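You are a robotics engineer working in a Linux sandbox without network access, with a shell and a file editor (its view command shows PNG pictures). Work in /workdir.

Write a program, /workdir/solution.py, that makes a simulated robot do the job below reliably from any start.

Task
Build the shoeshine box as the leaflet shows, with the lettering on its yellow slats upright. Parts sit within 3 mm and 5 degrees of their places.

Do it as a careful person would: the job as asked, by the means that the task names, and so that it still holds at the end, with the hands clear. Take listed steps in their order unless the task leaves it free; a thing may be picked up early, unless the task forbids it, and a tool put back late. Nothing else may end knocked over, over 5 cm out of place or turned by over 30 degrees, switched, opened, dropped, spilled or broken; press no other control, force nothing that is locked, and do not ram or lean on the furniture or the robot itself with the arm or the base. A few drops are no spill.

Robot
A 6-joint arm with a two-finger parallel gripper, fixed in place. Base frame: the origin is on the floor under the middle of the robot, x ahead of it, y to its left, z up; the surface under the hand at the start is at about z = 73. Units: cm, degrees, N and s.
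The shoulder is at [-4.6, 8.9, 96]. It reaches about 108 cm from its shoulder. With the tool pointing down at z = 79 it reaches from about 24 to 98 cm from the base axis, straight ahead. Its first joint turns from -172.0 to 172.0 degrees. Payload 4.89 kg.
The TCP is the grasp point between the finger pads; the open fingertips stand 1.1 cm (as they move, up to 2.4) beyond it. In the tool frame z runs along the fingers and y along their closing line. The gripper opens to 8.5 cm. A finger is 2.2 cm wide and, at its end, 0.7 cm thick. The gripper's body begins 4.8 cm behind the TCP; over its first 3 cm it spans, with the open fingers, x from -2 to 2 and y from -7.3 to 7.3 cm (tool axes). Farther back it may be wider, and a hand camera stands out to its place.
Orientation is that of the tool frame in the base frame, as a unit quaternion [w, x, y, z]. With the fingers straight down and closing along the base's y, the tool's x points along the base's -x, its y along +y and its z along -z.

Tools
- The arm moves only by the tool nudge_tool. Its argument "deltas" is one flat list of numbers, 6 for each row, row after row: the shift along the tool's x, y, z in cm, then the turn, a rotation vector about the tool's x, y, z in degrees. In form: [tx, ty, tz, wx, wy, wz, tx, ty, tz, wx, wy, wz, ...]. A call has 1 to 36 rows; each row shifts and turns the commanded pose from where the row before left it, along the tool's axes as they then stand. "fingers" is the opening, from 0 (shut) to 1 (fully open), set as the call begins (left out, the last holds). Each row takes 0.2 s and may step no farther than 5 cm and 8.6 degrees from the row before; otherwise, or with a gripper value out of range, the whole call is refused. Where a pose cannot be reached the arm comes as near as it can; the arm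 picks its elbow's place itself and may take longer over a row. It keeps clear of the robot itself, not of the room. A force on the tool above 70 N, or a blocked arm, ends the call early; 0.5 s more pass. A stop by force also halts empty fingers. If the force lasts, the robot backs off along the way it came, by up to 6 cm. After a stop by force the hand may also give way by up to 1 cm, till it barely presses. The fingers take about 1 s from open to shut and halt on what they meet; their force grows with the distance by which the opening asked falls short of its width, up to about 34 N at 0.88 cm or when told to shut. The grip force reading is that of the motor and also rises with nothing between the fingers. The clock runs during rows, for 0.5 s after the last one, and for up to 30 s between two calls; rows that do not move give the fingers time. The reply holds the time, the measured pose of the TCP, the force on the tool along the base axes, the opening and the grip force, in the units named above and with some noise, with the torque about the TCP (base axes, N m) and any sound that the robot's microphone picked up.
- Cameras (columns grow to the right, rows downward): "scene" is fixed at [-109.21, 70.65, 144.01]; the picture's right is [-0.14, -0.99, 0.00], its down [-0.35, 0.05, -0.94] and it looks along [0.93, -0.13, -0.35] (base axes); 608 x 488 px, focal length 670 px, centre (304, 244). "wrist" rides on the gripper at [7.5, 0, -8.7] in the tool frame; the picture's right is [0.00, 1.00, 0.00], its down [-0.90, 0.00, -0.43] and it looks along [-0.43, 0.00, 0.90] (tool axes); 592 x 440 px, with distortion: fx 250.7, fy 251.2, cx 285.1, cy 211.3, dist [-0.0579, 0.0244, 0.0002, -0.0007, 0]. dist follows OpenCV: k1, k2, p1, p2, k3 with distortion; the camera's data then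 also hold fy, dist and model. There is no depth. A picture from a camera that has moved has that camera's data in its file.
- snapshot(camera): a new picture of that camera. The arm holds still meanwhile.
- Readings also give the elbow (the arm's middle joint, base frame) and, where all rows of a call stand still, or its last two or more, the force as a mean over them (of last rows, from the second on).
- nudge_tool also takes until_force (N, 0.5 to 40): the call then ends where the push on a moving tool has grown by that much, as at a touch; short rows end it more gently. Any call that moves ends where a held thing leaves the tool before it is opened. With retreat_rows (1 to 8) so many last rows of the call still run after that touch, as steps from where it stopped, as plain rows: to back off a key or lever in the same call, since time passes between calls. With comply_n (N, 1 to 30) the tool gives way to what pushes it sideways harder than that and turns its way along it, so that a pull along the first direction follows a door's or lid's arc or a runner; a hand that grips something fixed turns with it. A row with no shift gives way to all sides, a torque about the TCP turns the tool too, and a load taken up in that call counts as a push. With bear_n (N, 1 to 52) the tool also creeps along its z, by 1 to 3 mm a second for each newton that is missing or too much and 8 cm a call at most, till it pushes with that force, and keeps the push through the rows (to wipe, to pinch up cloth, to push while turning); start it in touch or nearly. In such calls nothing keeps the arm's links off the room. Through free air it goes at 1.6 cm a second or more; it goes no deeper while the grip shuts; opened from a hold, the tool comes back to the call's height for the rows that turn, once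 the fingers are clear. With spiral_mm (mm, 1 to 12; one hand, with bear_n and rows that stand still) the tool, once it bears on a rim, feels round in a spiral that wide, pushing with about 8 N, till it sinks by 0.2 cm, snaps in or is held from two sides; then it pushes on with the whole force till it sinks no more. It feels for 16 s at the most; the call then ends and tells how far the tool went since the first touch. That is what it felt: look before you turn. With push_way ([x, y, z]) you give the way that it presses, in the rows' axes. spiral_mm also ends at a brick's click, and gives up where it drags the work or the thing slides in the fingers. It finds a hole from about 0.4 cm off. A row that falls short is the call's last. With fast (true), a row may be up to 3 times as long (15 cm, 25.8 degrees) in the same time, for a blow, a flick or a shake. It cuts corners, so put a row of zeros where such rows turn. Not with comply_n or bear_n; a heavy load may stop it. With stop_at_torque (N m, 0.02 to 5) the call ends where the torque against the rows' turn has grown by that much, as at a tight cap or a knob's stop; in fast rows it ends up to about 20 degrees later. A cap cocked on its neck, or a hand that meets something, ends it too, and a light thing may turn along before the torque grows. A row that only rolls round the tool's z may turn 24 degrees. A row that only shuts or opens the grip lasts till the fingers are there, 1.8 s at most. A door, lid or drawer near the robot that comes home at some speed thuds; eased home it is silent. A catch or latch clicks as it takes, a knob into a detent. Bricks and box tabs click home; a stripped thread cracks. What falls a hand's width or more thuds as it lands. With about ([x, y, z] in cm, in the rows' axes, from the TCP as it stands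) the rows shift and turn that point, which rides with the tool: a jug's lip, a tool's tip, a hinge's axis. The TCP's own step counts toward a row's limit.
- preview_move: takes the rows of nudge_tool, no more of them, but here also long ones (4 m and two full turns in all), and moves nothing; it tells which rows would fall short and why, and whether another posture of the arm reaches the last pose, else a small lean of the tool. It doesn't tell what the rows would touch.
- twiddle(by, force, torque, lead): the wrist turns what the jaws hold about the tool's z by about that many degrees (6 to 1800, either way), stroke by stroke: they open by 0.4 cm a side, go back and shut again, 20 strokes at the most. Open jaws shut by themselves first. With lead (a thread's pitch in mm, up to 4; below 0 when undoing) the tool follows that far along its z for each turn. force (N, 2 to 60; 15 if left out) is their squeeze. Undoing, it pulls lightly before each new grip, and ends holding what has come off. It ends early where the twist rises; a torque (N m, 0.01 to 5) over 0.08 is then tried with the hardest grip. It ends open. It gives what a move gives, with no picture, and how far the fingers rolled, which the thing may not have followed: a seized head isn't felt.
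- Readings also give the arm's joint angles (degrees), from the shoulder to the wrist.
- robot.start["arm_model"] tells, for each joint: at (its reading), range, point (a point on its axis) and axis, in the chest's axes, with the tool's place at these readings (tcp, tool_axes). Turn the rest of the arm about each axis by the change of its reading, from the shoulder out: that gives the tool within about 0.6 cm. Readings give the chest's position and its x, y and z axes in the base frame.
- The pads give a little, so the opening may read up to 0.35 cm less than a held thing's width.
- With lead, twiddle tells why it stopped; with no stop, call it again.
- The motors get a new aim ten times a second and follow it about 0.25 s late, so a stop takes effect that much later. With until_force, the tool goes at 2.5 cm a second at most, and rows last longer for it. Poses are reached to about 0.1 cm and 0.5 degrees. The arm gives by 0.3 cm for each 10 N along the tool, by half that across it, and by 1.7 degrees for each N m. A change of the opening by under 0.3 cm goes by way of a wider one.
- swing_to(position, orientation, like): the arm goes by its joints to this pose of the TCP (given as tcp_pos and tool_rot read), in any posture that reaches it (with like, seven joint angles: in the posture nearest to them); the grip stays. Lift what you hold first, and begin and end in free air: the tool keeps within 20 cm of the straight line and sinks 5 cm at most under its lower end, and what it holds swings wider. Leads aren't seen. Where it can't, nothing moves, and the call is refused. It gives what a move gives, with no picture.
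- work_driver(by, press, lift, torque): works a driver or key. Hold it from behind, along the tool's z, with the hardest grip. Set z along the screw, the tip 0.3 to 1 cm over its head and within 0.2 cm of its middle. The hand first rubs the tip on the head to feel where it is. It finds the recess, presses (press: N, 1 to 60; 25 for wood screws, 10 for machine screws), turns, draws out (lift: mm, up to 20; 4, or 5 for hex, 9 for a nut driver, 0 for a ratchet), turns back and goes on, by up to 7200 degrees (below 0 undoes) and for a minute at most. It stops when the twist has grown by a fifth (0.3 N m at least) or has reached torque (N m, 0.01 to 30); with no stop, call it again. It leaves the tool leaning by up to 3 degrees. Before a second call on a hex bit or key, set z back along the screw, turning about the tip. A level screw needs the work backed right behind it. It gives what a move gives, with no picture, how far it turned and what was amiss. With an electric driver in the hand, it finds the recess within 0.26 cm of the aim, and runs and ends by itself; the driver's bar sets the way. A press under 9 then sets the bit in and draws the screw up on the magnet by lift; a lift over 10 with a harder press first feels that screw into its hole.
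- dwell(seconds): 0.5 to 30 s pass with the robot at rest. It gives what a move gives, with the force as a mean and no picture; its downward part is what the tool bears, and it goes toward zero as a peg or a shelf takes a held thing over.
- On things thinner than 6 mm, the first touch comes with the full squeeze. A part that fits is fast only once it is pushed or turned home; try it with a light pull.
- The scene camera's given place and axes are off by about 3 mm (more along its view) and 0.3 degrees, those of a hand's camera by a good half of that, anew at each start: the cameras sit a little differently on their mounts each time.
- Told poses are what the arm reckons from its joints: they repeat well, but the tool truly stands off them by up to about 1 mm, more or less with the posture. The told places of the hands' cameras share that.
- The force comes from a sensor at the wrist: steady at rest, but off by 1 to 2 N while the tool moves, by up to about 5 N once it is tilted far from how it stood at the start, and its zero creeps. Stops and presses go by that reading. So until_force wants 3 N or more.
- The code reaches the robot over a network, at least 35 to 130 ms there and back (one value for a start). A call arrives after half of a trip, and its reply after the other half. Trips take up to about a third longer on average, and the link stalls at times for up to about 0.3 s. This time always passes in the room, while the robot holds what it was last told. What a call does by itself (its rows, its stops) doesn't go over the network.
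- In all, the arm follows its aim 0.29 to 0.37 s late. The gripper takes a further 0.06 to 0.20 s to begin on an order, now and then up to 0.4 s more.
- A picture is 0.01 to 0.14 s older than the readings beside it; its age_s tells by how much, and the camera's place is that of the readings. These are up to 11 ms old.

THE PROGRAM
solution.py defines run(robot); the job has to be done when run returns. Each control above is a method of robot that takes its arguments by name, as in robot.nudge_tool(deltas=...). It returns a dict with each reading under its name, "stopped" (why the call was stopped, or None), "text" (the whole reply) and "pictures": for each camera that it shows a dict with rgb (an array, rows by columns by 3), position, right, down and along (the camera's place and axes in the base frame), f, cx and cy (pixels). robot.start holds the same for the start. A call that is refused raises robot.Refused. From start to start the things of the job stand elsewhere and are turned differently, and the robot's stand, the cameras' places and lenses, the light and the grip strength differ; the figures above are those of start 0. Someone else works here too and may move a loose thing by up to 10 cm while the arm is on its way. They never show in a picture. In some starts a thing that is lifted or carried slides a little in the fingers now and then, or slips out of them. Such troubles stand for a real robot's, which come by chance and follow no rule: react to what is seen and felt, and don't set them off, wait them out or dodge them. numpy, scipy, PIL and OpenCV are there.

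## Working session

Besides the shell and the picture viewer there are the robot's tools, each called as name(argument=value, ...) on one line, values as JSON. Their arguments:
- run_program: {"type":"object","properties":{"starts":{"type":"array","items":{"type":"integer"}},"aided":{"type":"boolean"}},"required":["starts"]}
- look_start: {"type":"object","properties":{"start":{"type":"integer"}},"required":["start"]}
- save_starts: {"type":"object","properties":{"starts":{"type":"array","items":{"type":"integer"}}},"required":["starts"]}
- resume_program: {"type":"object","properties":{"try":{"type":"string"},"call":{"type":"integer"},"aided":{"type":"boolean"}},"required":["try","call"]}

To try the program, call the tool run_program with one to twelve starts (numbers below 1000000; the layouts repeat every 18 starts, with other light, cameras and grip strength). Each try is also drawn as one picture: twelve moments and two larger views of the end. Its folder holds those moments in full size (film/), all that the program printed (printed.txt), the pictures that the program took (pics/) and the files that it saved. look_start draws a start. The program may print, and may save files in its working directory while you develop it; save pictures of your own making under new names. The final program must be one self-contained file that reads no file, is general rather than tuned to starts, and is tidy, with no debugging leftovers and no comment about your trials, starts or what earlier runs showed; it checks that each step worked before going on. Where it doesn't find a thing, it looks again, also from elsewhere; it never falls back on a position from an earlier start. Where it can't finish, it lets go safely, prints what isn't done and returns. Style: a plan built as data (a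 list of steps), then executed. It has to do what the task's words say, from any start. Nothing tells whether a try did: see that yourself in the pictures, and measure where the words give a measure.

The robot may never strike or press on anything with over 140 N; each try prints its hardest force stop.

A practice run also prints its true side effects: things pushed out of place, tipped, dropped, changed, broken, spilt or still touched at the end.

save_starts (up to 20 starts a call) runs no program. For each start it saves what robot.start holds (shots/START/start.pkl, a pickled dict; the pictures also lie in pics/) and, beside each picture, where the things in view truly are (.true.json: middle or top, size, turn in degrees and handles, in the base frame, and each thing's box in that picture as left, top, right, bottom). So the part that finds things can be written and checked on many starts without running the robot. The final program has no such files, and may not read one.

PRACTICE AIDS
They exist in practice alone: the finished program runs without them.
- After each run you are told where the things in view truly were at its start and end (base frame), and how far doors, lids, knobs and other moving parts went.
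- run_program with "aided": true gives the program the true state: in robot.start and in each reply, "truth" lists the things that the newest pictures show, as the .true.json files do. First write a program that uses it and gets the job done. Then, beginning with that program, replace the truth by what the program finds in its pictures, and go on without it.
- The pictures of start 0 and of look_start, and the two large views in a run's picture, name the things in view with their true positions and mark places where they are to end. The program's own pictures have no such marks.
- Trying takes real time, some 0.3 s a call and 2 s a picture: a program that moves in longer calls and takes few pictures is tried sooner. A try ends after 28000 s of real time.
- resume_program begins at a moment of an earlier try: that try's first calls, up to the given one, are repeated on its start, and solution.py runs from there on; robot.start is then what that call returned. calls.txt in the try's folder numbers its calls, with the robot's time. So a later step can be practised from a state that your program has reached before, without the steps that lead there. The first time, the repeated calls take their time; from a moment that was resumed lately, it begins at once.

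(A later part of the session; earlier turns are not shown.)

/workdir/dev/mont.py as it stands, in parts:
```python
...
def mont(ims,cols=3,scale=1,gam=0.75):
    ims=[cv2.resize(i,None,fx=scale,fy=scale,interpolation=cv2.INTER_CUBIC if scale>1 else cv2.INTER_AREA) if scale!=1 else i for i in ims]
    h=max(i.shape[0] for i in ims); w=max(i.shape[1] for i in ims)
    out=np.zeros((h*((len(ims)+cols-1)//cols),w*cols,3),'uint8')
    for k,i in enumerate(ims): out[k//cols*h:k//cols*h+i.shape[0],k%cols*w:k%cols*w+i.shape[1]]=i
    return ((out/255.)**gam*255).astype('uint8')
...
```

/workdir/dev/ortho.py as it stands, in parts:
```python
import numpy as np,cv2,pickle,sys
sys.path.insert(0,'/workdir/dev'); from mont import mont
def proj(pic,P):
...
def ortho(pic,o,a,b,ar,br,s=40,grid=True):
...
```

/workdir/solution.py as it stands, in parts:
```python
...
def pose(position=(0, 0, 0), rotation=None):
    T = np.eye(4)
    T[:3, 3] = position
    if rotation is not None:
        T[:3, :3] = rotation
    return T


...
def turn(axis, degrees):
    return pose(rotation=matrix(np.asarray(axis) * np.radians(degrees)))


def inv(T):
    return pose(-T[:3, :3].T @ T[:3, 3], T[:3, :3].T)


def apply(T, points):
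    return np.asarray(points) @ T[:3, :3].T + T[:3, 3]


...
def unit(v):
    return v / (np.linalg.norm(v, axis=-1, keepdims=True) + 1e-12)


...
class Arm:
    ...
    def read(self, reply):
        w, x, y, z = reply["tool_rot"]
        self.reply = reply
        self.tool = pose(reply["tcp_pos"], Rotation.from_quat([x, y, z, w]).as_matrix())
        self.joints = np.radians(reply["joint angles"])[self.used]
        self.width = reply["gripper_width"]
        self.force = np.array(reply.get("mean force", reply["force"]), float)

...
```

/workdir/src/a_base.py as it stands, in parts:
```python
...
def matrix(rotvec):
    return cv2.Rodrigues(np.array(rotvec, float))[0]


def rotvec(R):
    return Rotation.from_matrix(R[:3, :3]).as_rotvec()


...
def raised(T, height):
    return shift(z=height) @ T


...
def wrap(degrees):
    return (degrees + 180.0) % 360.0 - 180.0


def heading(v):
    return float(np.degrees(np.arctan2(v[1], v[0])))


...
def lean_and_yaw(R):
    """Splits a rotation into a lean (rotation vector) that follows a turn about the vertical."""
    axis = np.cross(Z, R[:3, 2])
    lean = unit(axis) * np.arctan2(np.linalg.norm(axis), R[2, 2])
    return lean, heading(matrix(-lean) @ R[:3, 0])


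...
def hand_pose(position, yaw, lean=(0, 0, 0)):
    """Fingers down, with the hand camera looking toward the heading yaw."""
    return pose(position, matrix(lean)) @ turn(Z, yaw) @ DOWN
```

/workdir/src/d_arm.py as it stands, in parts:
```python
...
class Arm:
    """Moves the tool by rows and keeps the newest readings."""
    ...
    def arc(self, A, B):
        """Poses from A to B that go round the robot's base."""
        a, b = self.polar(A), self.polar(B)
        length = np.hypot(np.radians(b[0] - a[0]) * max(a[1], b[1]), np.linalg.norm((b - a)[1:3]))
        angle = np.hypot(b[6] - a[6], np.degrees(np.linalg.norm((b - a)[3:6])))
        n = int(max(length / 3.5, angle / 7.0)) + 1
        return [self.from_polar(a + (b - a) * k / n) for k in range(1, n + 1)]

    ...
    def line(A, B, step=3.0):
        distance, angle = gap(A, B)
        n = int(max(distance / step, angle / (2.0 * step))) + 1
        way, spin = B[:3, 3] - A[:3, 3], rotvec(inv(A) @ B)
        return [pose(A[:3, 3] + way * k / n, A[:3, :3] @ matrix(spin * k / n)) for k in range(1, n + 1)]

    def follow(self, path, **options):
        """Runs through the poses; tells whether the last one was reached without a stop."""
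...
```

View /workdir/v/a.png

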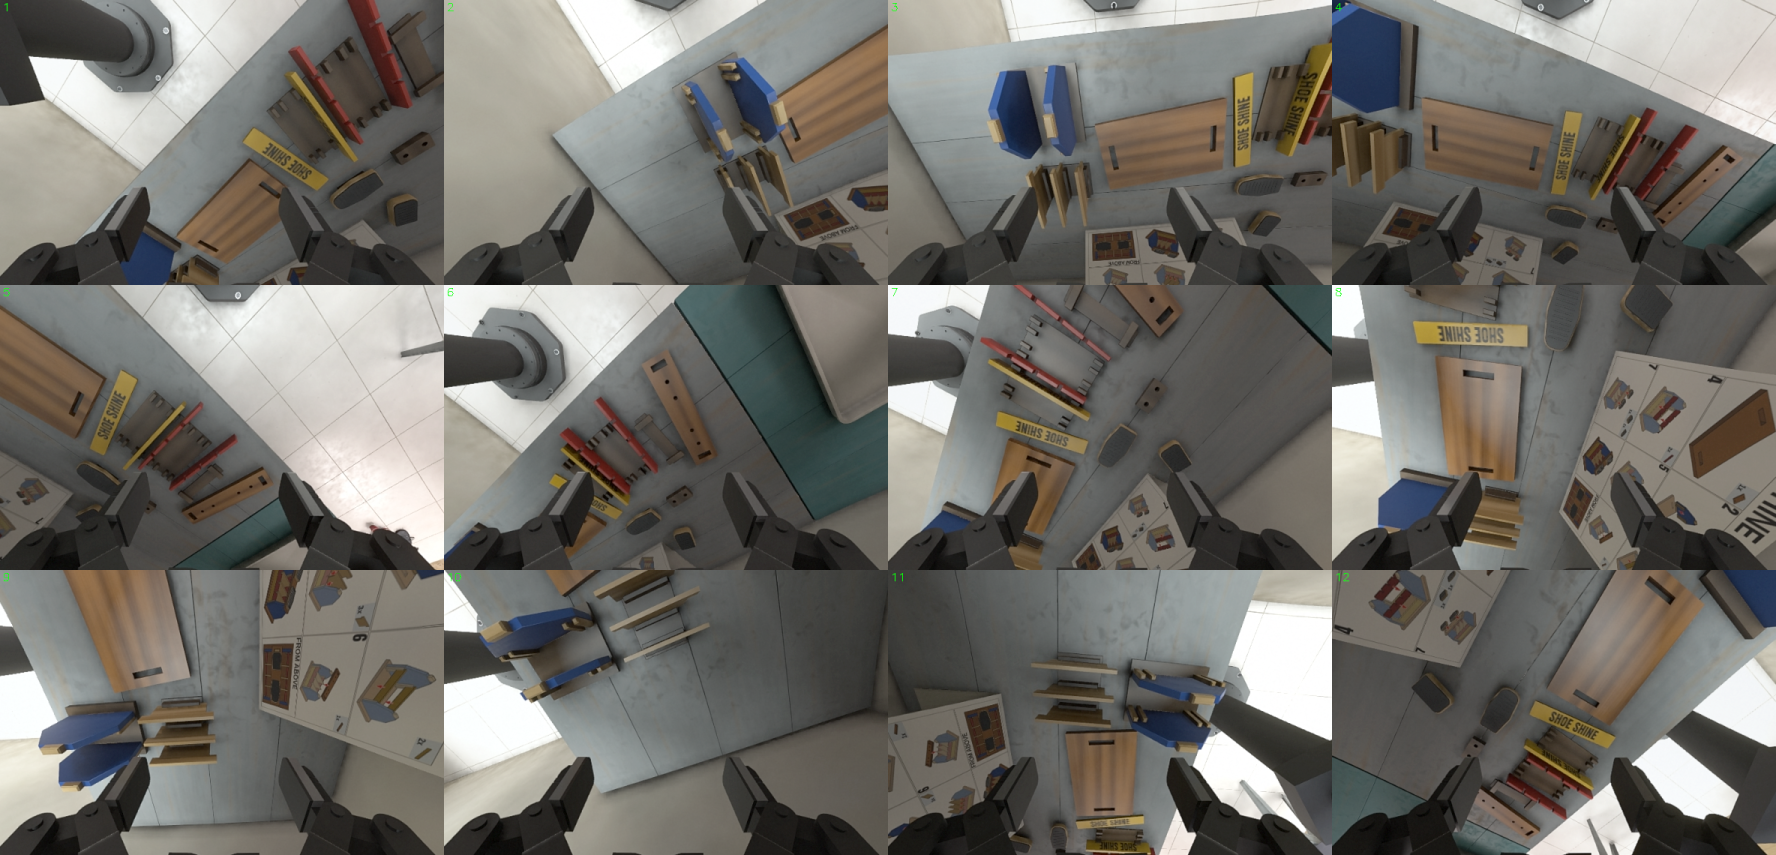

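```bash
cd /workdir
cat > src/b_shapes.py <<'EOF'


# ---------------------------------------------------------------- shapes

class Shape:
    """A union of convex solids, each given as (corners, colour), sampled along its edges and faces."""

    def __init__(self, name, solids, circles=(), flips=(), spacing=0.4):
        self.name = name
        self.flips = [np.eye(4)] + [turn(axis, 180) for axis in flips]
        self.hulls = [ConvexHull(np.array(corners, float)) for corners, _ in solids]
        self.colours = [colour for _, colour in solids]
        self.solids = [hull.points[hull.vertices] for hull in self.hulls]
        planes = [np.unique(hull.equations.round(5), axis=0) for hull in self.hulls]
        most = max(map(len, planes))
        self.planes = np.array([np.resize(p, (most, 4)) for p in planes], np.float32)
        self.corners = np.vstack(self.solids)
        self.middle = (self.corners.min(0) + self.corners.max(0)) / 2
        self.radius = np.linalg.norm(self.corners - self.middle, axis=1).max()
        self.sample_edges(circles, spacing)
        self.sample_faces(1.5 * spacing)

    def distance(self, points):
        """How far points lie outside the shape; below zero inside."""
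        points = np.asarray(points, np.float32)
        return (self.planes[..., :3] @ points.T + self.planes[..., 3:]).max(1).min(0)

    def hit(self, origin, rays):
        """For each ray, the multiple of its length at which it enters the shape."""
        result = np.full(len(rays), np.inf)
        near = np.linalg.norm(np.cross(unit(rays), self.middle - origin), axis=1) < self.radius
        if near.any():
            rate = self.planes[..., :3] @ rays[near].T.astype(np.float32)
            rate[np.abs(rate) < 1e-7] = 1e-7
            t = -(self.planes[..., :3] @ origin.astype(np.float32) + self.planes[..., 3])[..., None] / rate
            enter, leave = np.where(rate < 0, t, -np.inf).max(1), np.where(rate > 0, t, np.inf).min(1)
            result[near] = np.where((enter < leave) & (enter > 0), enter, np.inf).min(0)
        return result

    def sample_edges(self, circles, spacing):
        rows = []
        for hull, colour in zip(self.hulls, self.colours):
            for i, face in enumerate(hull.simplices):
                for k, j in enumerate(hull.neighbors[i]):
                    n1, n2 = hull.equations[i, :3], hull.equations[j, :3]
                    if i < j and n1 @ n2 < 0.999:
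                        a, b = hull.points[np.delete(face, k)]
                        count = int(round(np.linalg.norm(b - a) / spacing))
                        rows += [[*a + (b - a) * (s + 0.5) / count, *unit(b - a), *n1, *n2, colour]
                                 for s in range(count)]
        rows = np.array(rows)
        point, n1, n2 = rows[:, :3], rows[:, 6:9], rows[:, 9:12]
        bare = [self.distance(point + 0.03 * a - 0.01 * unit(b - a * (a * b).sum(1)[:, None])) > 0
                for a, b in ((n1, n2), (n2, n1))]
        rows = [*rows[bare[0] & bare[1]]]
        for centre, radius, up in circles:
            for angle in np.arange(12) * np.pi / 6:
                out = np.array([np.cos(angle), np.sin(angle), 0])
                rows.append([*centre + radius * out, *np.cross(Z, out), *up * Z, *-out, self.colours[0]])
        rows = np.array(rows)
        self.edge, self.edge_way = rows[:, :3], rows[:, 3:6]
        self.edge_normals, self.edge_colour = rows[:, 6:12].reshape(-1, 2, 3), rows[:, 12].astype(int)

    def sample_faces(self, spacing):
        rows, rng = [], np.random.default_rng(0)
        for hull, colour in zip(self.hulls, self.colours):
            for face, plane in zip(hull.simplices, hull.equations):
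                a, b, c = hull.points[face]
                count = np.linalg.norm(np.cross(b - a, c - a)) / 2 / spacing ** 2
                rows += [[*p, *plane[:3], colour]
                         for p in rng.dirichlet([1, 1, 1], int(count + rng.random())) @ [a, b, c]]
        rows = np.array(rows)
        rows = rng.permutation(rows[self.distance(rows[:, :3] + 0.03 * rows[:, 3:6]) > 0])
        self.skin, self.skin_normal, self.skin_colour = rows[:, :3], rows[:, 3:6], rows[:, 6].astype(int)


def block(xs, ys, zs):
    return np.array(list(itertools.product(xs, ys, zs)), float)


def both(half):
    return -half, half


def mirrored(outline):
    return list(outline) + [(a, -b) for a, b in outline]


def slab(outline, zs):
    return [(x, y, z) for x, y in outline for z in zs]


def tenon(half_x, half_y, root, tip, bevel=0.15):
    neck = tip - np.sign(tip - root) * 0.25
    return np.vstack([block(both(half_x), both(half_y), (root, neck)),
                      block(both(half_x - bevel), both(half_y - bevel), [tip])])


def slotted_board(half_x, half_y, half_z, half_slot):
    zs = both(half_z)
    solids = [block(both(SLOT_X - 0.65), both(half_slot), zs)]
    for s in (-1, 1):
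        solids.append(block(both(half_x), (s * half_slot, s * half_y), zs))
        solids.append(block((s * (SLOT_X + 0.65), s * half_x), both(half_slot), zs))
    return [(solid, BROWN) for solid in solids]


def end_panel():
    gable = [(x, s * y, z) for x in both(0.6) for s in (-1, 1) for y, z in ((7.4, 0), (7.4, 7.5), (2.8, 13.5))]
    solids = [(gable, BLUE), (tenon(0.6, 3.0, 0, -1.3), TAN), (tenon(0.6, 1.5, 13.5, 14.8), TAN)]
    for y in (-6.95, -5.15, 5.15, 6.95):
        rib = np.vstack([block((0.6, 1.4), both(0.45), (0, 7.05)), block((0.6, 1.25), both(0.3), [7.3])])
        solids.append((rib + y * Y, TAN))
    return solids


def notched_slat():
    teeth = [(-10.35, -5.35), (-4.65, -0.35), (0.35, 4.65), (5.35, 10.35)]
    bar = block(both(10.35), both(0.4), (-1.75, 0.75))
    return [(bar, RED)] + [(block(xs, both(0.4), (0.75, 1.75)), RED) for xs in teeth]


def tread(outline, height, pegs):
    outline = np.array(mirrored(outline))
    rubber = outline * (1 - 0.25 / outline.max(0))
    ring = [(np.cos(a), np.sin(a)) for a in np.arange(8) * np.pi / 4]
    peg = np.array(slab(0.4 * np.array(ring), (0, -0.75)) + slab(0.27 * np.array(ring), [-1.0]))
    solids = [(slab(outline, (0, height)), TAN), (slab(rubber, (height, height + 0.3)), DARK)]
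    return solids + [(peg + x * X, TAN) for x in pegs]


BLUE, RED, YELLOW, BROWN, TAN, DARK, PAPER = range(7)
SLOT_X, GROOVE_Y, NOTCH_X, HOLES_X = 11.0, 6.05, 5.0, (4.0, 7.6)

FLOOR = Shape("floor board", slotted_board(13.5, 8.2, 0.8, 3.05), flips=(Z,))
PANEL = Shape("end panel", end_panel())
SLAT = Shape("yellow slat", [(block(both(10.35), both(0.4), both(1.75)), YELLOW)], flips=(Z,))
NOTCHED = Shape("notched slat", notched_slat(), flips=(Z,))
DIVIDER = Shape("divider", [(block(both(0.3), both(5.5), (0, 6.0)), TAN),
                            (block(both(0.3), both(6.9), (6.0, 8.2)), TAN)], flips=(Z,))
TOP = Shape("top board", slotted_board(12.8, 2.8, 0.7, 1.55), flips=(X, Y, Z),
            circles=[(np.array([s * x, 0, 0.7 * up]), 0.45, up) for x in HOLES_X for s in (-1, 1) for up in (-1, 1)])
SOLE = Shape("sole tread", tread([(-5.35, 1.9), (-5.05, 2.25), (-0.35, 2.85), (3.6, 2.25), (4.5, 1.85),
                                  (5.15, 1.1), (5.35, 0.4)], 1.0, (-2.45, 1.15)), spacing=0.25)
HEEL = Shape("heel tread", tread([(-3.7, 1.3), (-3.5, 1.95), (-3.0, 2.4), (-2.3, 2.55), (3.35, 2.35),
                                  (3.7, 2.0)], 1.6, (-0.9, 2.7)), spacing=0.25)


def fingertip(width):
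    """How far the fingertips stand beyond the TCP at this opening."""
    return -3.27 + np.sqrt(5.715 ** 2 - (width / 2 - 0.48) ** 2)


def hand_shape(width, known={}):
    """The gripper at an opening, with its camera, in the tool frame."""
    width = round(min(max(width, 0.0), 8.5), 1)
    if width not in known:
        tip, w = fingertip(width), width / 2
        elbow = np.array([5.6 + 0.9 * np.sqrt(width / 8.5), -6.3 - 2.3 * width / 8.5])
        solids = []
        for s in (-1, 1):
            def link(half_x, *joints):
                return [(x, s * (y + 0.6 * dy), z + 0.6 * dz) for x in both(half_x) for y, z in joints
                        for dy, dz in ((1, 0), (0.7, 0.7), (0, 1), (-0.7, 0.7), (-1, 0), (0, -1), (0.7, -0.7))]
            solids += [block(both(1.1), (s * w, s * (w + 0.65)), (tip - 3.75, tip)),
                       block(both(0.8), (s * (w + 0.6), s * (w + 1.3)), (tip - 4.0, tip - 0.65)),
                       link(1.35, (w + 0.75, tip - 4.3), (w + 2.4, tip - 4.9)),
                       link(1.95, (w + 0.75, tip - 4.9), (1.27, -7.5)),
                       link(1.35, (w + 2.4, tip - 4.9), elbow, (3.5, -9.5))]
        ring = [(3.8 * np.cos(a), 3.8 * np.sin(a)) for a in np.arange(12) * np.pi / 6]
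        solids += [np.vstack([block(both(1.5), both(2.2), [-4.85]), block(both(1.5), both(4.2), (-8.2, -10.2))]),
                   slab(ring, (-10.2, -19.0)), block((-5.5, -3.3), both(1.3), (-12.0, -8.2)),
                   [(x, y, z) for y in both(1.3) for x, z in ((6.35, -9.4), (8.75, -8.3), (9.75, -10.5), (7.4, -11.6))],
                   [(x, y, z) for y in both(0.6) for x, z in ((3.7, -12.6), (3.7, -11.6), (6.8, -10.3), (7.2, -11.1))]]
        known[width] = Shape("hand", [(solid, DARK) for solid in solids], spacing=0.8)
    return known[width]
EOF
cat > dev/lib.py <<'EOF'
import glob,sys,pickle,json,time,os
os.environ.setdefault('OPENBLAS_NUM_THREADS','1')
for _f in sorted(glob.glob('/workdir/src/*.py')): exec(compile(open(_f).read(),_f,'exec'))
sys.path.insert(0,'/workdir/dev'); from mont import mont
np.set_printoptions(precision=3,suppress=True,linewidth=170)
SHAPES={s.name:s for s in (FLOOR,PANEL,SLAT,NOTCHED,DIVIDER,TOP,SOLE,HEEL)}
def load(seed): return pickle.load(open(f'/workdir/data/s{seed}.pkl','rb'))
def truths(S):
    out=[]
    for s in S:
        for t in s['truth'] or []:
            if not any(o['name']==t['name'] and np.linalg.norm(np.subtract(o['centre'],t['centre']))<1 for o in out): out.append(t)
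    return out
def truth_poses(t):
    sh=SHAPES[t['name']]; out=[]
    for ax in ([X,-X,Y,-Y] if 0<t['tilt']<10 else [X,-X] if t['tilt'] else [X]):
        T=pose(t['centre'])@turn(Z,t['yaw'])@turn(ax,t['tilt'])@pose(-sh.middle); out.append(T)
    return out
def draw(view,things,scale=2,held=None,col=(0,255,0)):
    im=cv2.resize(np.clip(view.image[:,:,::-1],0,255).astype('uint8'),None,fx=scale,fy=scale,interpolation=cv2.INTER_CUBIC)
    for th in things:
        if th.T is None: continue
        e=visible_edges(view,th.shape,th.T,[o for o in things if o is not th and o.T is not None])
        uv,_=view.project(apply(th.T,th.shape.edge[e[0]]))
        for (u,v),s in zip(uv,e[1]): cv2.circle(im,(int(((u+.5)*scale-.5)*16),int(((v+.5)*scale-.5)*16)),10,col if s else (255,0,255),-1,cv2.LINE_AA,4)
    return im
EOF
cat > src/c_vision.py <<'EOF'


# ---------------------------------------------------------------- pictures

class Thing:
    """A part and its pose, as far as that is known."""

    def __init__(self, shape, T=None):
        self.shape, self.T = shape, T

    @property
    def middle(self):
        return apply(self.T, self.shape.middle)


class View:
    """A picture freed from lens distortion, with its camera and the parts' colours in it."""
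    MARGIN = 10

    def __init__(self, picture, mount, tool=None, width=None):
        self.mount, self.tool, self.width = mount, tool, width
        axes = np.transpose([picture["right"], picture["down"], picture["along"]])
        self.told = pose(picture["position"], Rotation.from_matrix(axes).as_matrix())
        f, cx, cy = picture["f"], picture["cx"] - 0.5, picture["cy"] - 0.5
        self.f, self.centre = f, np.array([cx, cy]) + self.MARGIN
        lens = np.array([[f, 0, cx], [0, picture.get("fy", f), cy], [0, 0, 1]])
        ideal = np.array([[f, 0, self.centre[0]], [0, f, self.centre[1]], [0, 0, 1]])
        rgb = np.asarray(picture["rgb"], np.uint8)
        self.size = np.array(rgb.shape[1::-1]) + 2 * self.MARGIN
        maps = cv2.initUndistortRectifyMap(lens, np.array(picture.get("dist", [0.0] * 5), float), None, ideal,
                                           tuple(self.size), cv2.CV_32FC1)
        self.image = cv2.remap(rgb, *maps, cv2.INTER_CUBIC, borderMode=cv2.BORDER_REPLICATE)
        self.clear = cv2.remap(np.ones(rgb.shape[:2], np.uint8), *maps, cv2.INTER_NEAREST)
        if tool is not None:
            self.clear &= 1 - cv2.dilate(self.hand_outline(), np.ones((9, 9), np.uint8))
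        self.clear = cv2.erode(self.clear, np.ones((5, 5), np.uint8), borderValue=0)

    @property
    def camera(self):
        return self.told @ self.mount

    def project(self, points):
        local = apply(inv(self.camera), points)
        return local[..., :2] / np.maximum(local[..., 2:], 0.5) * self.f + self.centre, local

    def rays(self, pixels):
        flat = (np.asarray(pixels, float) - self.centre) / self.f
        return np.c_[flat, np.ones(len(flat))] @ self.camera[:3, :3].T

    def at(self, layer, pixels):
        """A layer's values at the nearest pixels."""
        pixels = np.clip(np.rint(pixels), 0, self.size - 1).astype(int)
        return layer[pixels[..., 1], pixels[..., 0]]

    def outline(self, solids, T):
        mask = np.zeros(self.size[::-1], np.uint8)
        for corners in solids:
            pixels, local = self.project(apply(T, corners))
            if local[:, 2].min() > 0.5:
                cv2.fillConvexPoly(mask, cv2.convexHull(np.rint(pixels * 4).astype(np.int32)), 1, shift=2)
        return mask

    def hand_outline(self):
        return self.outline(hand_shape(self.width).solids[:11], self.tool)


def hidden(view, points, things):
    """Which of the points lie behind one of the things."""
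    eye = view.camera[:3, 3]
    rays = points - eye
    rays *= 1 - 0.06 / np.linalg.norm(rays, axis=1, keepdims=True)
    result = np.zeros(len(points), bool)
    for thing in things:
        result |= thing.shape.hit(apply(inv(thing.T), eye), rays @ thing.T[:3, :3]) < 1
    return result


def visible_edges(view, shape, T, others):
    """The edge samples that a view shows, and for each whether it lies on an outline or on a crease."""
    facing = np.einsum("ijk,ik->ij", shape.edge_normals, unit(apply(inv(T), view.camera[:3, 3]) - shape.edge))
    points = apply(T, shape.edge)
    pixels, local = view.project(points)
    keep = np.flatnonzero((facing.max(1) > 0) & (local[:, 2] > 2) & (view.at(view.clear, pixels) > 0))
    keep = keep[~hidden(view, points[keep] + 0.02 * shape.edge_normals[keep].sum(1) @ T[:3, :3].T,
                        [Thing(shape, T)] + list(others))]
    return keep, facing[keep].min(1) <= 0
EOF
cat > dev/t1.py <<'EOF'
exec(open('/workdir/dev/lib.py').read())
S=pickle.load(open('runs/005_start4/shots.pkl','rb'))
ims=[]
for i in (1,5,7,11,15,20):
    s=S[i]; v=View(s['pic'],np.eye(4),pose(s['p'],s['R']),s['w'])
    im=v.image[:,:,::-1].copy(); cs,_=cv2.findContours(v.hand_outline(),cv2.RETR_LIST,cv2.CHAIN_APPROX_NONE); cv2.drawContours(im,cs,-1,(0,255,0),1); ims.append(im[180:])
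cv2.imwrite('v/a.png',mont(ims,3))
for sh in SHAPES.values(): print(sh.name,len(sh.edge),len(sh.skin),sh.planes.shape)
EOF
time python3 dev/t1.py
```

```text
floor board 596 2895 (5, 6, 4)
end panel 540 1334 (7, 10, 4)
yellow slat 252 507 (1, 6, 4)
notched slat 280 512 (5, 6, 4)
divider 222 608 (2, 6, 4)
top board 508 1060 (5, 6, 4)
sole tread 503 1003 (4, 18, 4)
heel tread 451 841 (4, 18, 4)
real	0m0.739s
user	0m0.669s
sys	0m0.071s
```

View /workdir/v/a.png

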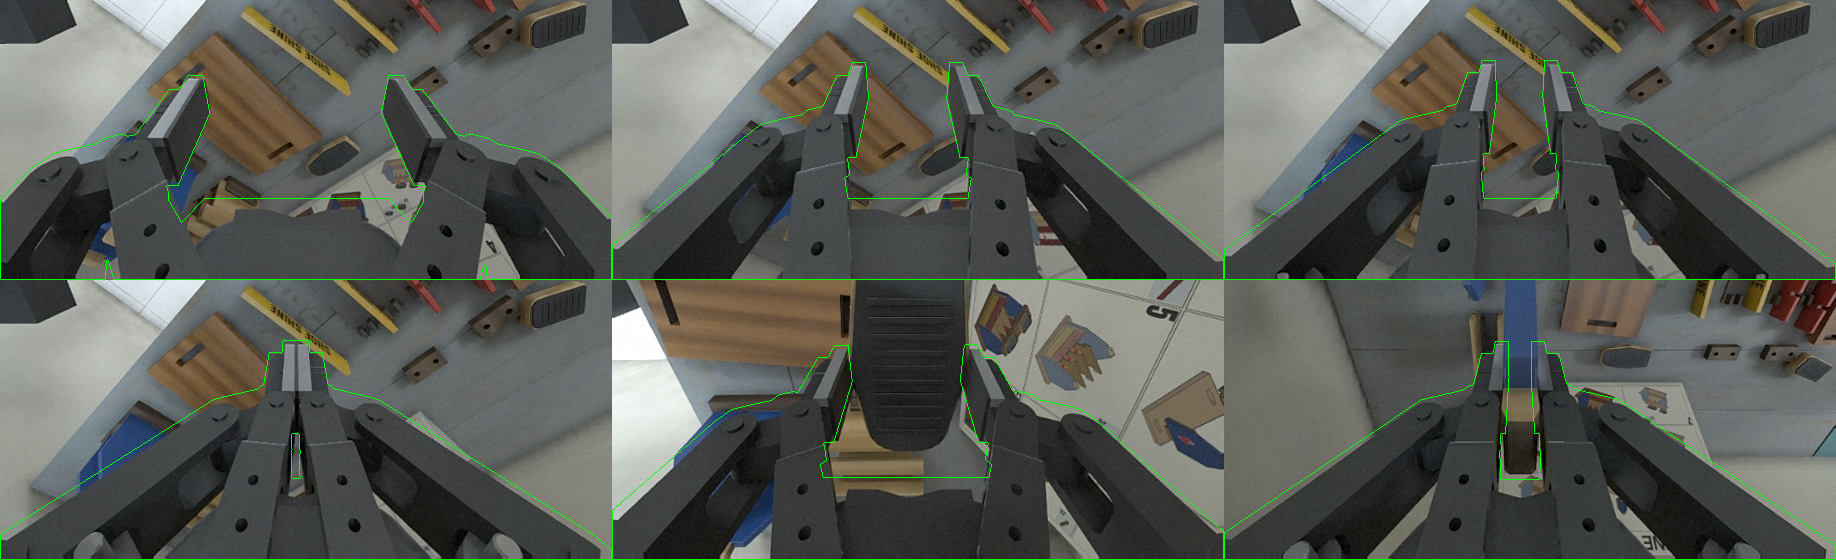

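```bash
cd /workdir; cat >> src/c_vision.py <<'EOF'


def sample(layer, pixels):
    pixels = pixels.astype(np.float32)
    return cv2.remap(layer, pixels[..., 0], pixels[..., 1], cv2.INTER_LINEAR, borderMode=cv2.BORDER_REPLICATE)
EOF
cat > dev/fit0.py <<'EOF'
def match0(view,shape,T,others,reach):
    keep,rim=visible_edges(view,shape,T,others)
    if reach>2.5: keep=keep[rim]; rim=rim[rim]
    if len(keep)<3: return None
    P=apply(T,shape.edge[keep]); uv,local=view.project(P)
    t=view.project(P+0.1*shape.edge_way[keep]@T[:3,:3].T)[0]-uv
    L=np.linalg.norm(t,axis=1); t=unit(t); n=t[:,::-1]*[1,-1]
    s=np.arange(-reach-1,reach+1.01,0.5)
    if not hasattr(view,'fl'): view.fl=view.image.astype('f4')
    prof=sum(sample(view.fl,uv[:,None]+s[None,:,None]*n[:,None]+k*t[:,None]) for k in (-1,0,1))/3
    d=prof[:,2:]-prof[:,:-2]; m=d.mean(2,keepdims=True)
    g=np.sqrt(m[...,0]**2+3*((d-m)**2).sum(2)); s=s[1:-1]
    peak=(g[:,1:-1]>=g[:,:-2])&(g[:,1:-1]>g[:,2:])
    sc=np.minimum(g[:,1:-1],40)*peak*np.exp(-0.5*(s[1:-1]/(0.7*reach))**2)
    k=sc.argmax(1)+1; i=np.arange(len(k)); a,b,c=g[i,k-1],g[i,k],g[i,k+1]
    r=s[k]+0.5*np.clip(0.5*(a-c)/(a-2*b+c-1e-6),-.5,.5)
    w=np.clip((b-3)/12,0,1)*(sc.max(1)>0)*np.minimum(1,L*2)*np.where(rim,1,0.5)
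    gc=np.c_[n,-(n*local[:,:2]).sum(1)/local[:,2]]*view.f/local[:,2:]
    return P,local,gc,r,w,keep
def adjust0(things,views,mount,reaches,allthings=None,free=True):
    N=6*len(things)+6; res={}
    for reach in reaches:
        rows=[]
        for i,th in enumerate(things):
            for v in views:
                m=match0(v,th.shape,th.T,[o for o in allthings or things if o is not th],reach)
                if m is None: continue
                P,local,gc,r,w,keep=m; gw=gc@v.camera[:3,:3].T
                rows.append((i,np.c_[gw,np.cross(P-th.middle,gw),-gc,-np.cross(local,gc)],r,w))
        x=np.zeros(N)
        for it in range(4):
            H=np.diag(np.tile([1,1,1,50,50,50.],N//6)); b=np.zeros(N)
            if not free: H[-6:,-6:]+=np.eye(6)*1e12
            else:
                pr=np.array([1/.04]*3+[1/.003**2]*3)*10; H[-6:,-6:]+=np.diag(pr); b[-6:]-=pr*np.r_[mount[:3,3],rotvec(mount)]
            res={}
            for i,J,r,w in rows:
                idx=np.r_[6*i:6*i+6,N-6:N]; e=r-J@x[idx]; ww=w/(1+(e/(0.25*reach))**2)**(2 if it else 1)
                H[np.ix_(idx,idx)]+=J.T@(J*ww[:,None]); b[idx]+=J.T@(ww*r); res.setdefault(i,[]).append(np.abs(e[w>.3]))
            x=np.linalg.solve(H,b)
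        for i,th in enumerate(things):
            c=th.middle; th.T=pose(c+x[6*i:6*i+3],matrix(x[6*i+3:6*i+6]))@pose(-c)@th.T
        mount[:]=mount@pose(x[-6:-3],matrix(x[-3:]))
    return {i:np.median(np.concatenate(r)) for i,r in res.items()}
EOF
cat > dev/t2.py <<'EOF'
exec(open('/workdir/dev/lib.py').read()); exec(open('/workdir/dev/fit0.py').read())
S=pickle.load(open('runs/004_start4/shots.pkl','rb'))
mount=np.eye(4)
V=[View(s['pic'],mount,pose(s['p'],s['R']),8.5) for s in S]
tr=[t for t in truths(S) if t['name'] in SHAPES]
things=[Thing(SHAPES[t['name']],truth_poses(t)[0]) for t in tr]
t0=time.time(); res=adjust0(things,V,mount,[5,4,3,2,2,1.5]); print(time.time()-t0)
print(mount[:3,3],np.degrees(rotvec(mount)))
for i,(th,t) in enumerate(zip(things,tr)):
    l,y=lean_and_yaw(th.T); print(t['name'],th.middle-t['centre'],round(wrap(y-t['yaw']),2),np.degrees(l),round(res[i],2))
pickle.dump((mount,[(t.shape.name,t.T) for t in things]),open('data/fit4.pkl','wb'))
cv2.imwrite('v/a.png',mont([draw(V[12],things,3)[300:700,600:1200],draw(V[19],things,3)[300:700,700:1300],draw(V[16],things,3)[50:450,450:1050],draw(V[6],things,3)[600:1000,600:1200],draw(V[10],things,3)[400:800,600:1200],draw(V[4],things,3)[200:600,600:1200]],3))
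EOF
python3 dev/t2.py
```

```text
1.603168249130249
[-0.05   0.004  0.004] [-0.019 -0.133 -0.066]
floor board [ 0.053 -0.076 -0.053] 0.04 [-0.015 -0.028  0.   ] 0.15
end panel [ 0.029 -0.079 -0.145] 0.01 [-0.168 -0.196  0.   ] 0.32
end panel [ 0.008 -0.06  -0.155] -0.15 [ 0.029 -0.049  0.   ] 0.33
yellow slat [-0.012 -0.061 -0.01 ] 0.27 [ 1.105  1.242 -0.   ] 0.11
notched slat [ 0.07   0.008 -0.161] -0.13 [-0.561 -0.757  0.   ] 0.3
yellow slat [ 0.044 -0.005 -0.012] 0.14 [ 0.849  0.862 -0.   ] 0.18
notched slat [ 0.007 -0.033 -0.145] -0.3 [-0.068 -0.255  0.   ] 0.4
divider [ 0.09   0.077 -0.053] -0.01 [ 0.839  0.455 -0.   ] 0.29
divider [ 0.12  -0.003 -0.051] -0.02 [-0.226 -0.371  0.   ] 0.27
divider [ 0.085 -0.04  -0.046] 0.01 [ 0.359  0.109 -0.   ] 0.3
top board [ 0.083 -0.042 -0.065] 0.05 [ 0.041  0.038 -0.   ] 0.13
sole tread [ 0.083 -0.009  0.005] -0.53 [ 0.393 -0.577  0.   ] 0.4
heel tread [ 0.077 -0.041  0.098] 0.39 [-1.73  -1.631  0.   ] 0.41
```

View /workdir/v/a.png

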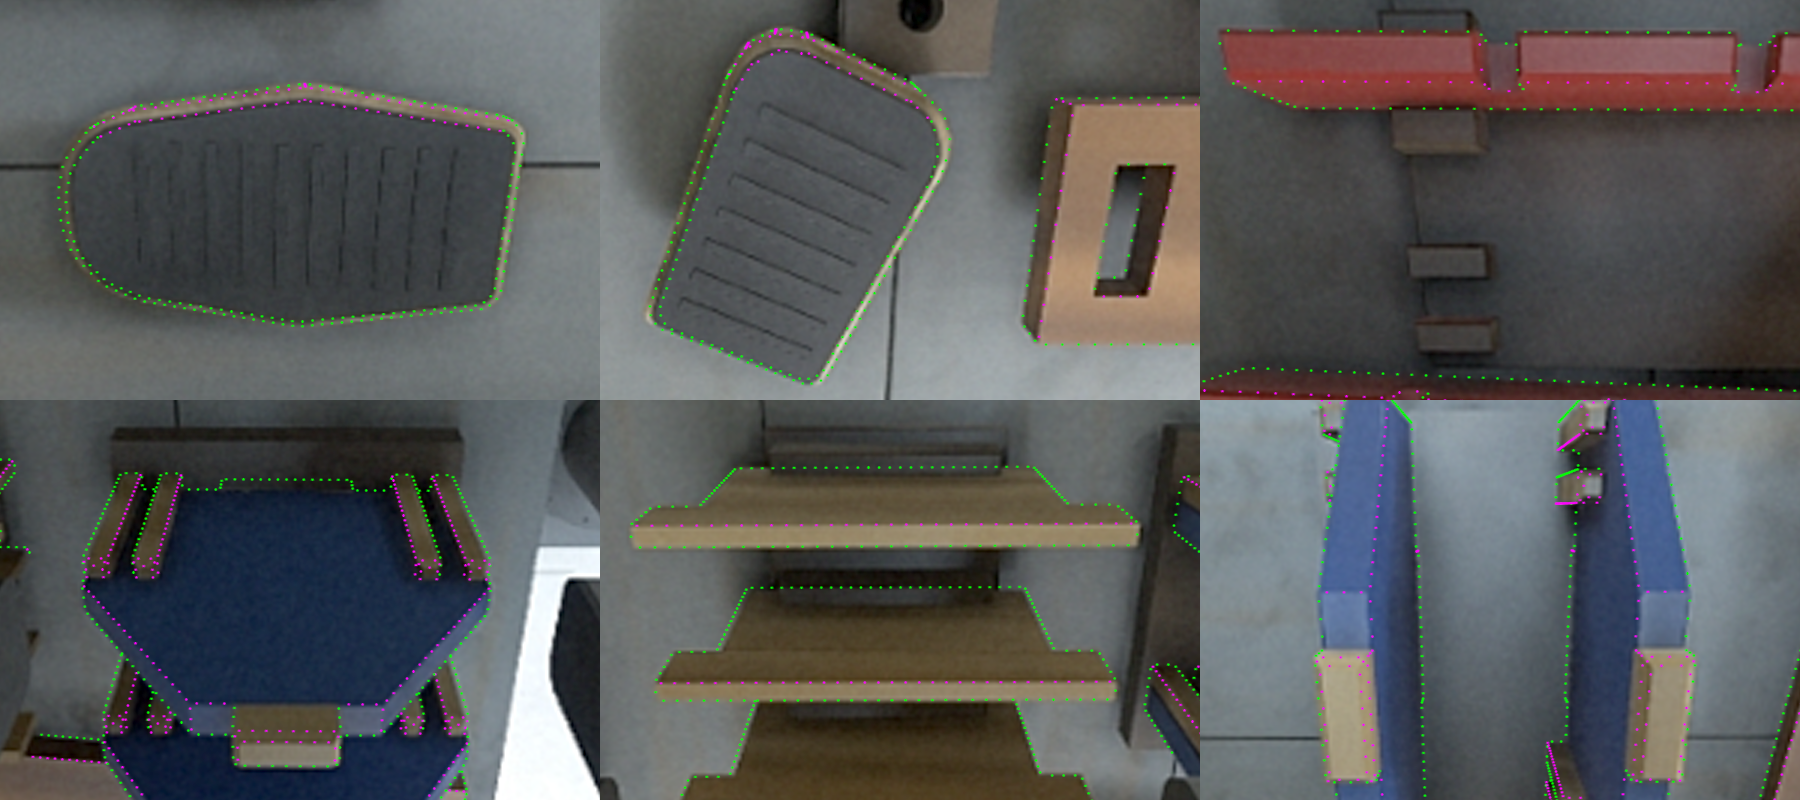

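```bash
cd /workdir; cat src/a_base.py src/d_arm.py > solution.py; cat >> solution.py <<'EOF'
import pickle
def run(robot):
    a=Arm(robot); shots=[]
    sc=robot.start['pictures']['scene']
    def shot(tag,cam='wrist'):
        r=robot.snapshot(camera=cam); shots.append(dict(tag=tag,pic=r['pictures'][cam],tool=a.tool,w=a.width))
    def go(T,**k): a.follow(a.arc(a.aim,T)+[T],**k)
    def ln(T,**k): a.follow(a.line(a.aim,T,2)+[T],**k)
    def show(x,y,z,yaw,f,dz,dists):
        G=hand_pose([x,y,z],yaw); H=hand_pose([x,y,110],yaw)
        go(H,fingers=f); ln(G); a.follow([a.aim],fingers=0); shot('w'); ln(H)
        for d,yw in dists:
            p=np.array(sc['position'])+d*unit(np.array(sc['along'])+0.2*Z)+dz*Z
            go(hand_pose(p,yw+heading(sc['along']))); a.follow([a.aim]*2); shot('s','scene')
        go(H); ln(raised(G,0.1)); a.follow([a.aim],fingers=f); ln(H)
    show(20.4,46.7,77.6,49,0.35,3,[(27,90),(27,175)])
    show(8.9,58.7,78.1,45,0.35,3,[(27,90),(27,175)])
    show(16.1,82.9,76.8,111,0.85,2,[(22,90),(22,180)])
    show(54.7,33.9,82.5,45,0.3,5,[(27,90),(27,175)])
    show(42.9,20.4,89.5,45,0.4,4,[(30,90),(30,175)])
    show(48.2,15.1,89.5,45,0.4,13,[(30,90),(30,175)])
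    show(2.6,69.8,76.6,45,0.85,2,[(32,90)])
    pickle.dump(shots,open('shots.pkl','wb'))
EOF
```

```text
(no output)
```

run_program(starts=[4])

```text
start 4: the program ran to its end; ended at 267 s after 102 calls; force stops 0; side effects: none; picture: runs/008_start4/film.png
truly, at the start (base frame, cm): floor board middle [33.1, 36.0, 73.8], turned 39.0 degrees; end panel middle [42.9, 20.4, 81.4], turned -45.0 degrees; end panel middle [48.2, 15.1, 81.4], turned -45.0 degrees; yellow slat middle [20.4, 46.7, 74.7], turned 49.0 degrees; notched slat middle [8.9, 58.7, 75.2], turned 45.0 degrees; yellow slat middle [12.4, 52.5, 75.2], turned 49.0 degrees; notched slat middle [5.9, 65.8, 74.7], turned 43.0 degrees; divider middle [54.7, 33.9, 77.6], turned -45.0 degrees; divider middle [58.1, 30.5, 77.6], turned -45.0 degrees; divider middle [61.5, 27.2, 77.6], turned -45.0 degrees; top board middle [2.6, 69.8, 75.1], turned 45.0 degrees; sole tread middle [43.3, 52.7, 74.2], turned -46.0 degrees; heel tread middle [16.1, 82.9, 74.6], turned 111.0 degrees; leaflet middle [59.6, 61.2, 86.3], turned -45.0 degrees
truly, at the end (base frame, cm): floor board middle [33.1, 36.0, 73.8], turned 39.0 degrees; end panel middle [37.0, 26.2, 75.6], turned -112.0 degrees; end panel middle [42.8, 20.4, 77.3], turned -45.0 degrees; yellow slat middle [20.4, 46.6, 74.7], turned 49.0 degrees; notched slat middle [8.9, 58.7, 75.2], turned 45.0 degrees; yellow slat middle [12.4, 52.5, 75.2], turned 49.0 degrees; notched slat middle [5.9, 65.8, 74.8], turned 43.0 degrees; divider middle [54.8, 34.0, 77.6], turned -45.0 degrees; divider middle [58.1, 30.5, 77.6], turned -45.0 degrees; divider middle [61.5, 27.2, 77.6], turned -45.0 degrees; top board middle [2.5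, 69.9, 75.1], turned 45.0 degrees; sole tread middle [43.3, 52.7, 74.2], turned -46.0 degrees; heel tread middle [16.1, 82.9, 74.6], turned 111.0 degrees
```

```bash
cd /workdir; python3 - <<'EOF'
import sys; sys.path.insert(0,'dev')
from ortho import *
S=[s for s in pickle.load(open('runs/008_start4/shots.pkl','rb')) if s['tag']=='s']
def tool(i,ax,ar,br,s,off=0):
    T=S[i]['tool']; R=T[:3,:3]; return ortho(S[i]['pic'],T[:3,3]+off*R[:,1-ax],R[:,ax],R[:,2],ar,br,s)
def hs(ims):
    h=max(i.shape[0] for i in ims); return np.hstack([np.pad(i,((0,h-i.shape[0]),(0,0),(0,0))) for i in ims])
def vs(ims):
    w=max(i.shape[1] for i in ims); return np.vstack([np.pad(i,((0,0),(0,w-i.shape[1]),(0,0))) for i in ims])
cv2.imwrite('v/a.png',vs([hs([tool(0,0,(-11,11),(0.5,5.5),60,.4),tool(1,1,(-2.5,1.5),(0,6),50,10.35)]),hs([tool(2,0,(-11,11),(0.5,5.5),60,.4),tool(3,1,(-2.5,1.5),(0,6),50,10.35)]),hs([tool(4,0,(-4.5,4.5),(0,4.5),70),tool(5,1,(-3.5,3.5),(0,4.5),70)]),hs([tool(6,0,(-7.5,7.5),(0,9.5),60,.3),tool(7,1,(-1.5,1.5),(0,9.5),60,5.5),tool(8,0,(-4,4),(-1,8),50,.6)])]))
EOF
```

```text
(no output)
```

View /workdir/v/a.png

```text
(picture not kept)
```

```bash
cd /workdir
python3 - <<'EOF'
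import sys; sys.path.insert(0,'dev')
from ortho import *
A=pickle.load(open('runs/008_start4/shots.pkl','rb'))
print([(i,s['tag'],s['w']) for i,s in enumerate(A)])
cv2.imwrite('v/a.png',mont([A[i]['pic']['rgb'][:,:,::-1] for i in (13,14,15,16,17,19)],3,0.7))
EOF
```

```text
[(0, 'w', 0.8), (1, 's', 0.8), (2, 's', 0.8), (3, 'w', 0.8), (4, 's', 0.8), (5, 's', 0.8), (6, 'w', 5.08), (7, 's', 5.08), (8, 's', 5.08), (9, 'w', 0.61), (10, 's', 0.61), (11, 's', 0.61), (12, 'w', 1.2), (13, 's', 1.2), (14, 's', 1.2), (15, 'w', 1.24), (16, 's', 1.2), (17, 's', 1.2), (18, 'w', 5.61), (19, 's', 5.61)]
```

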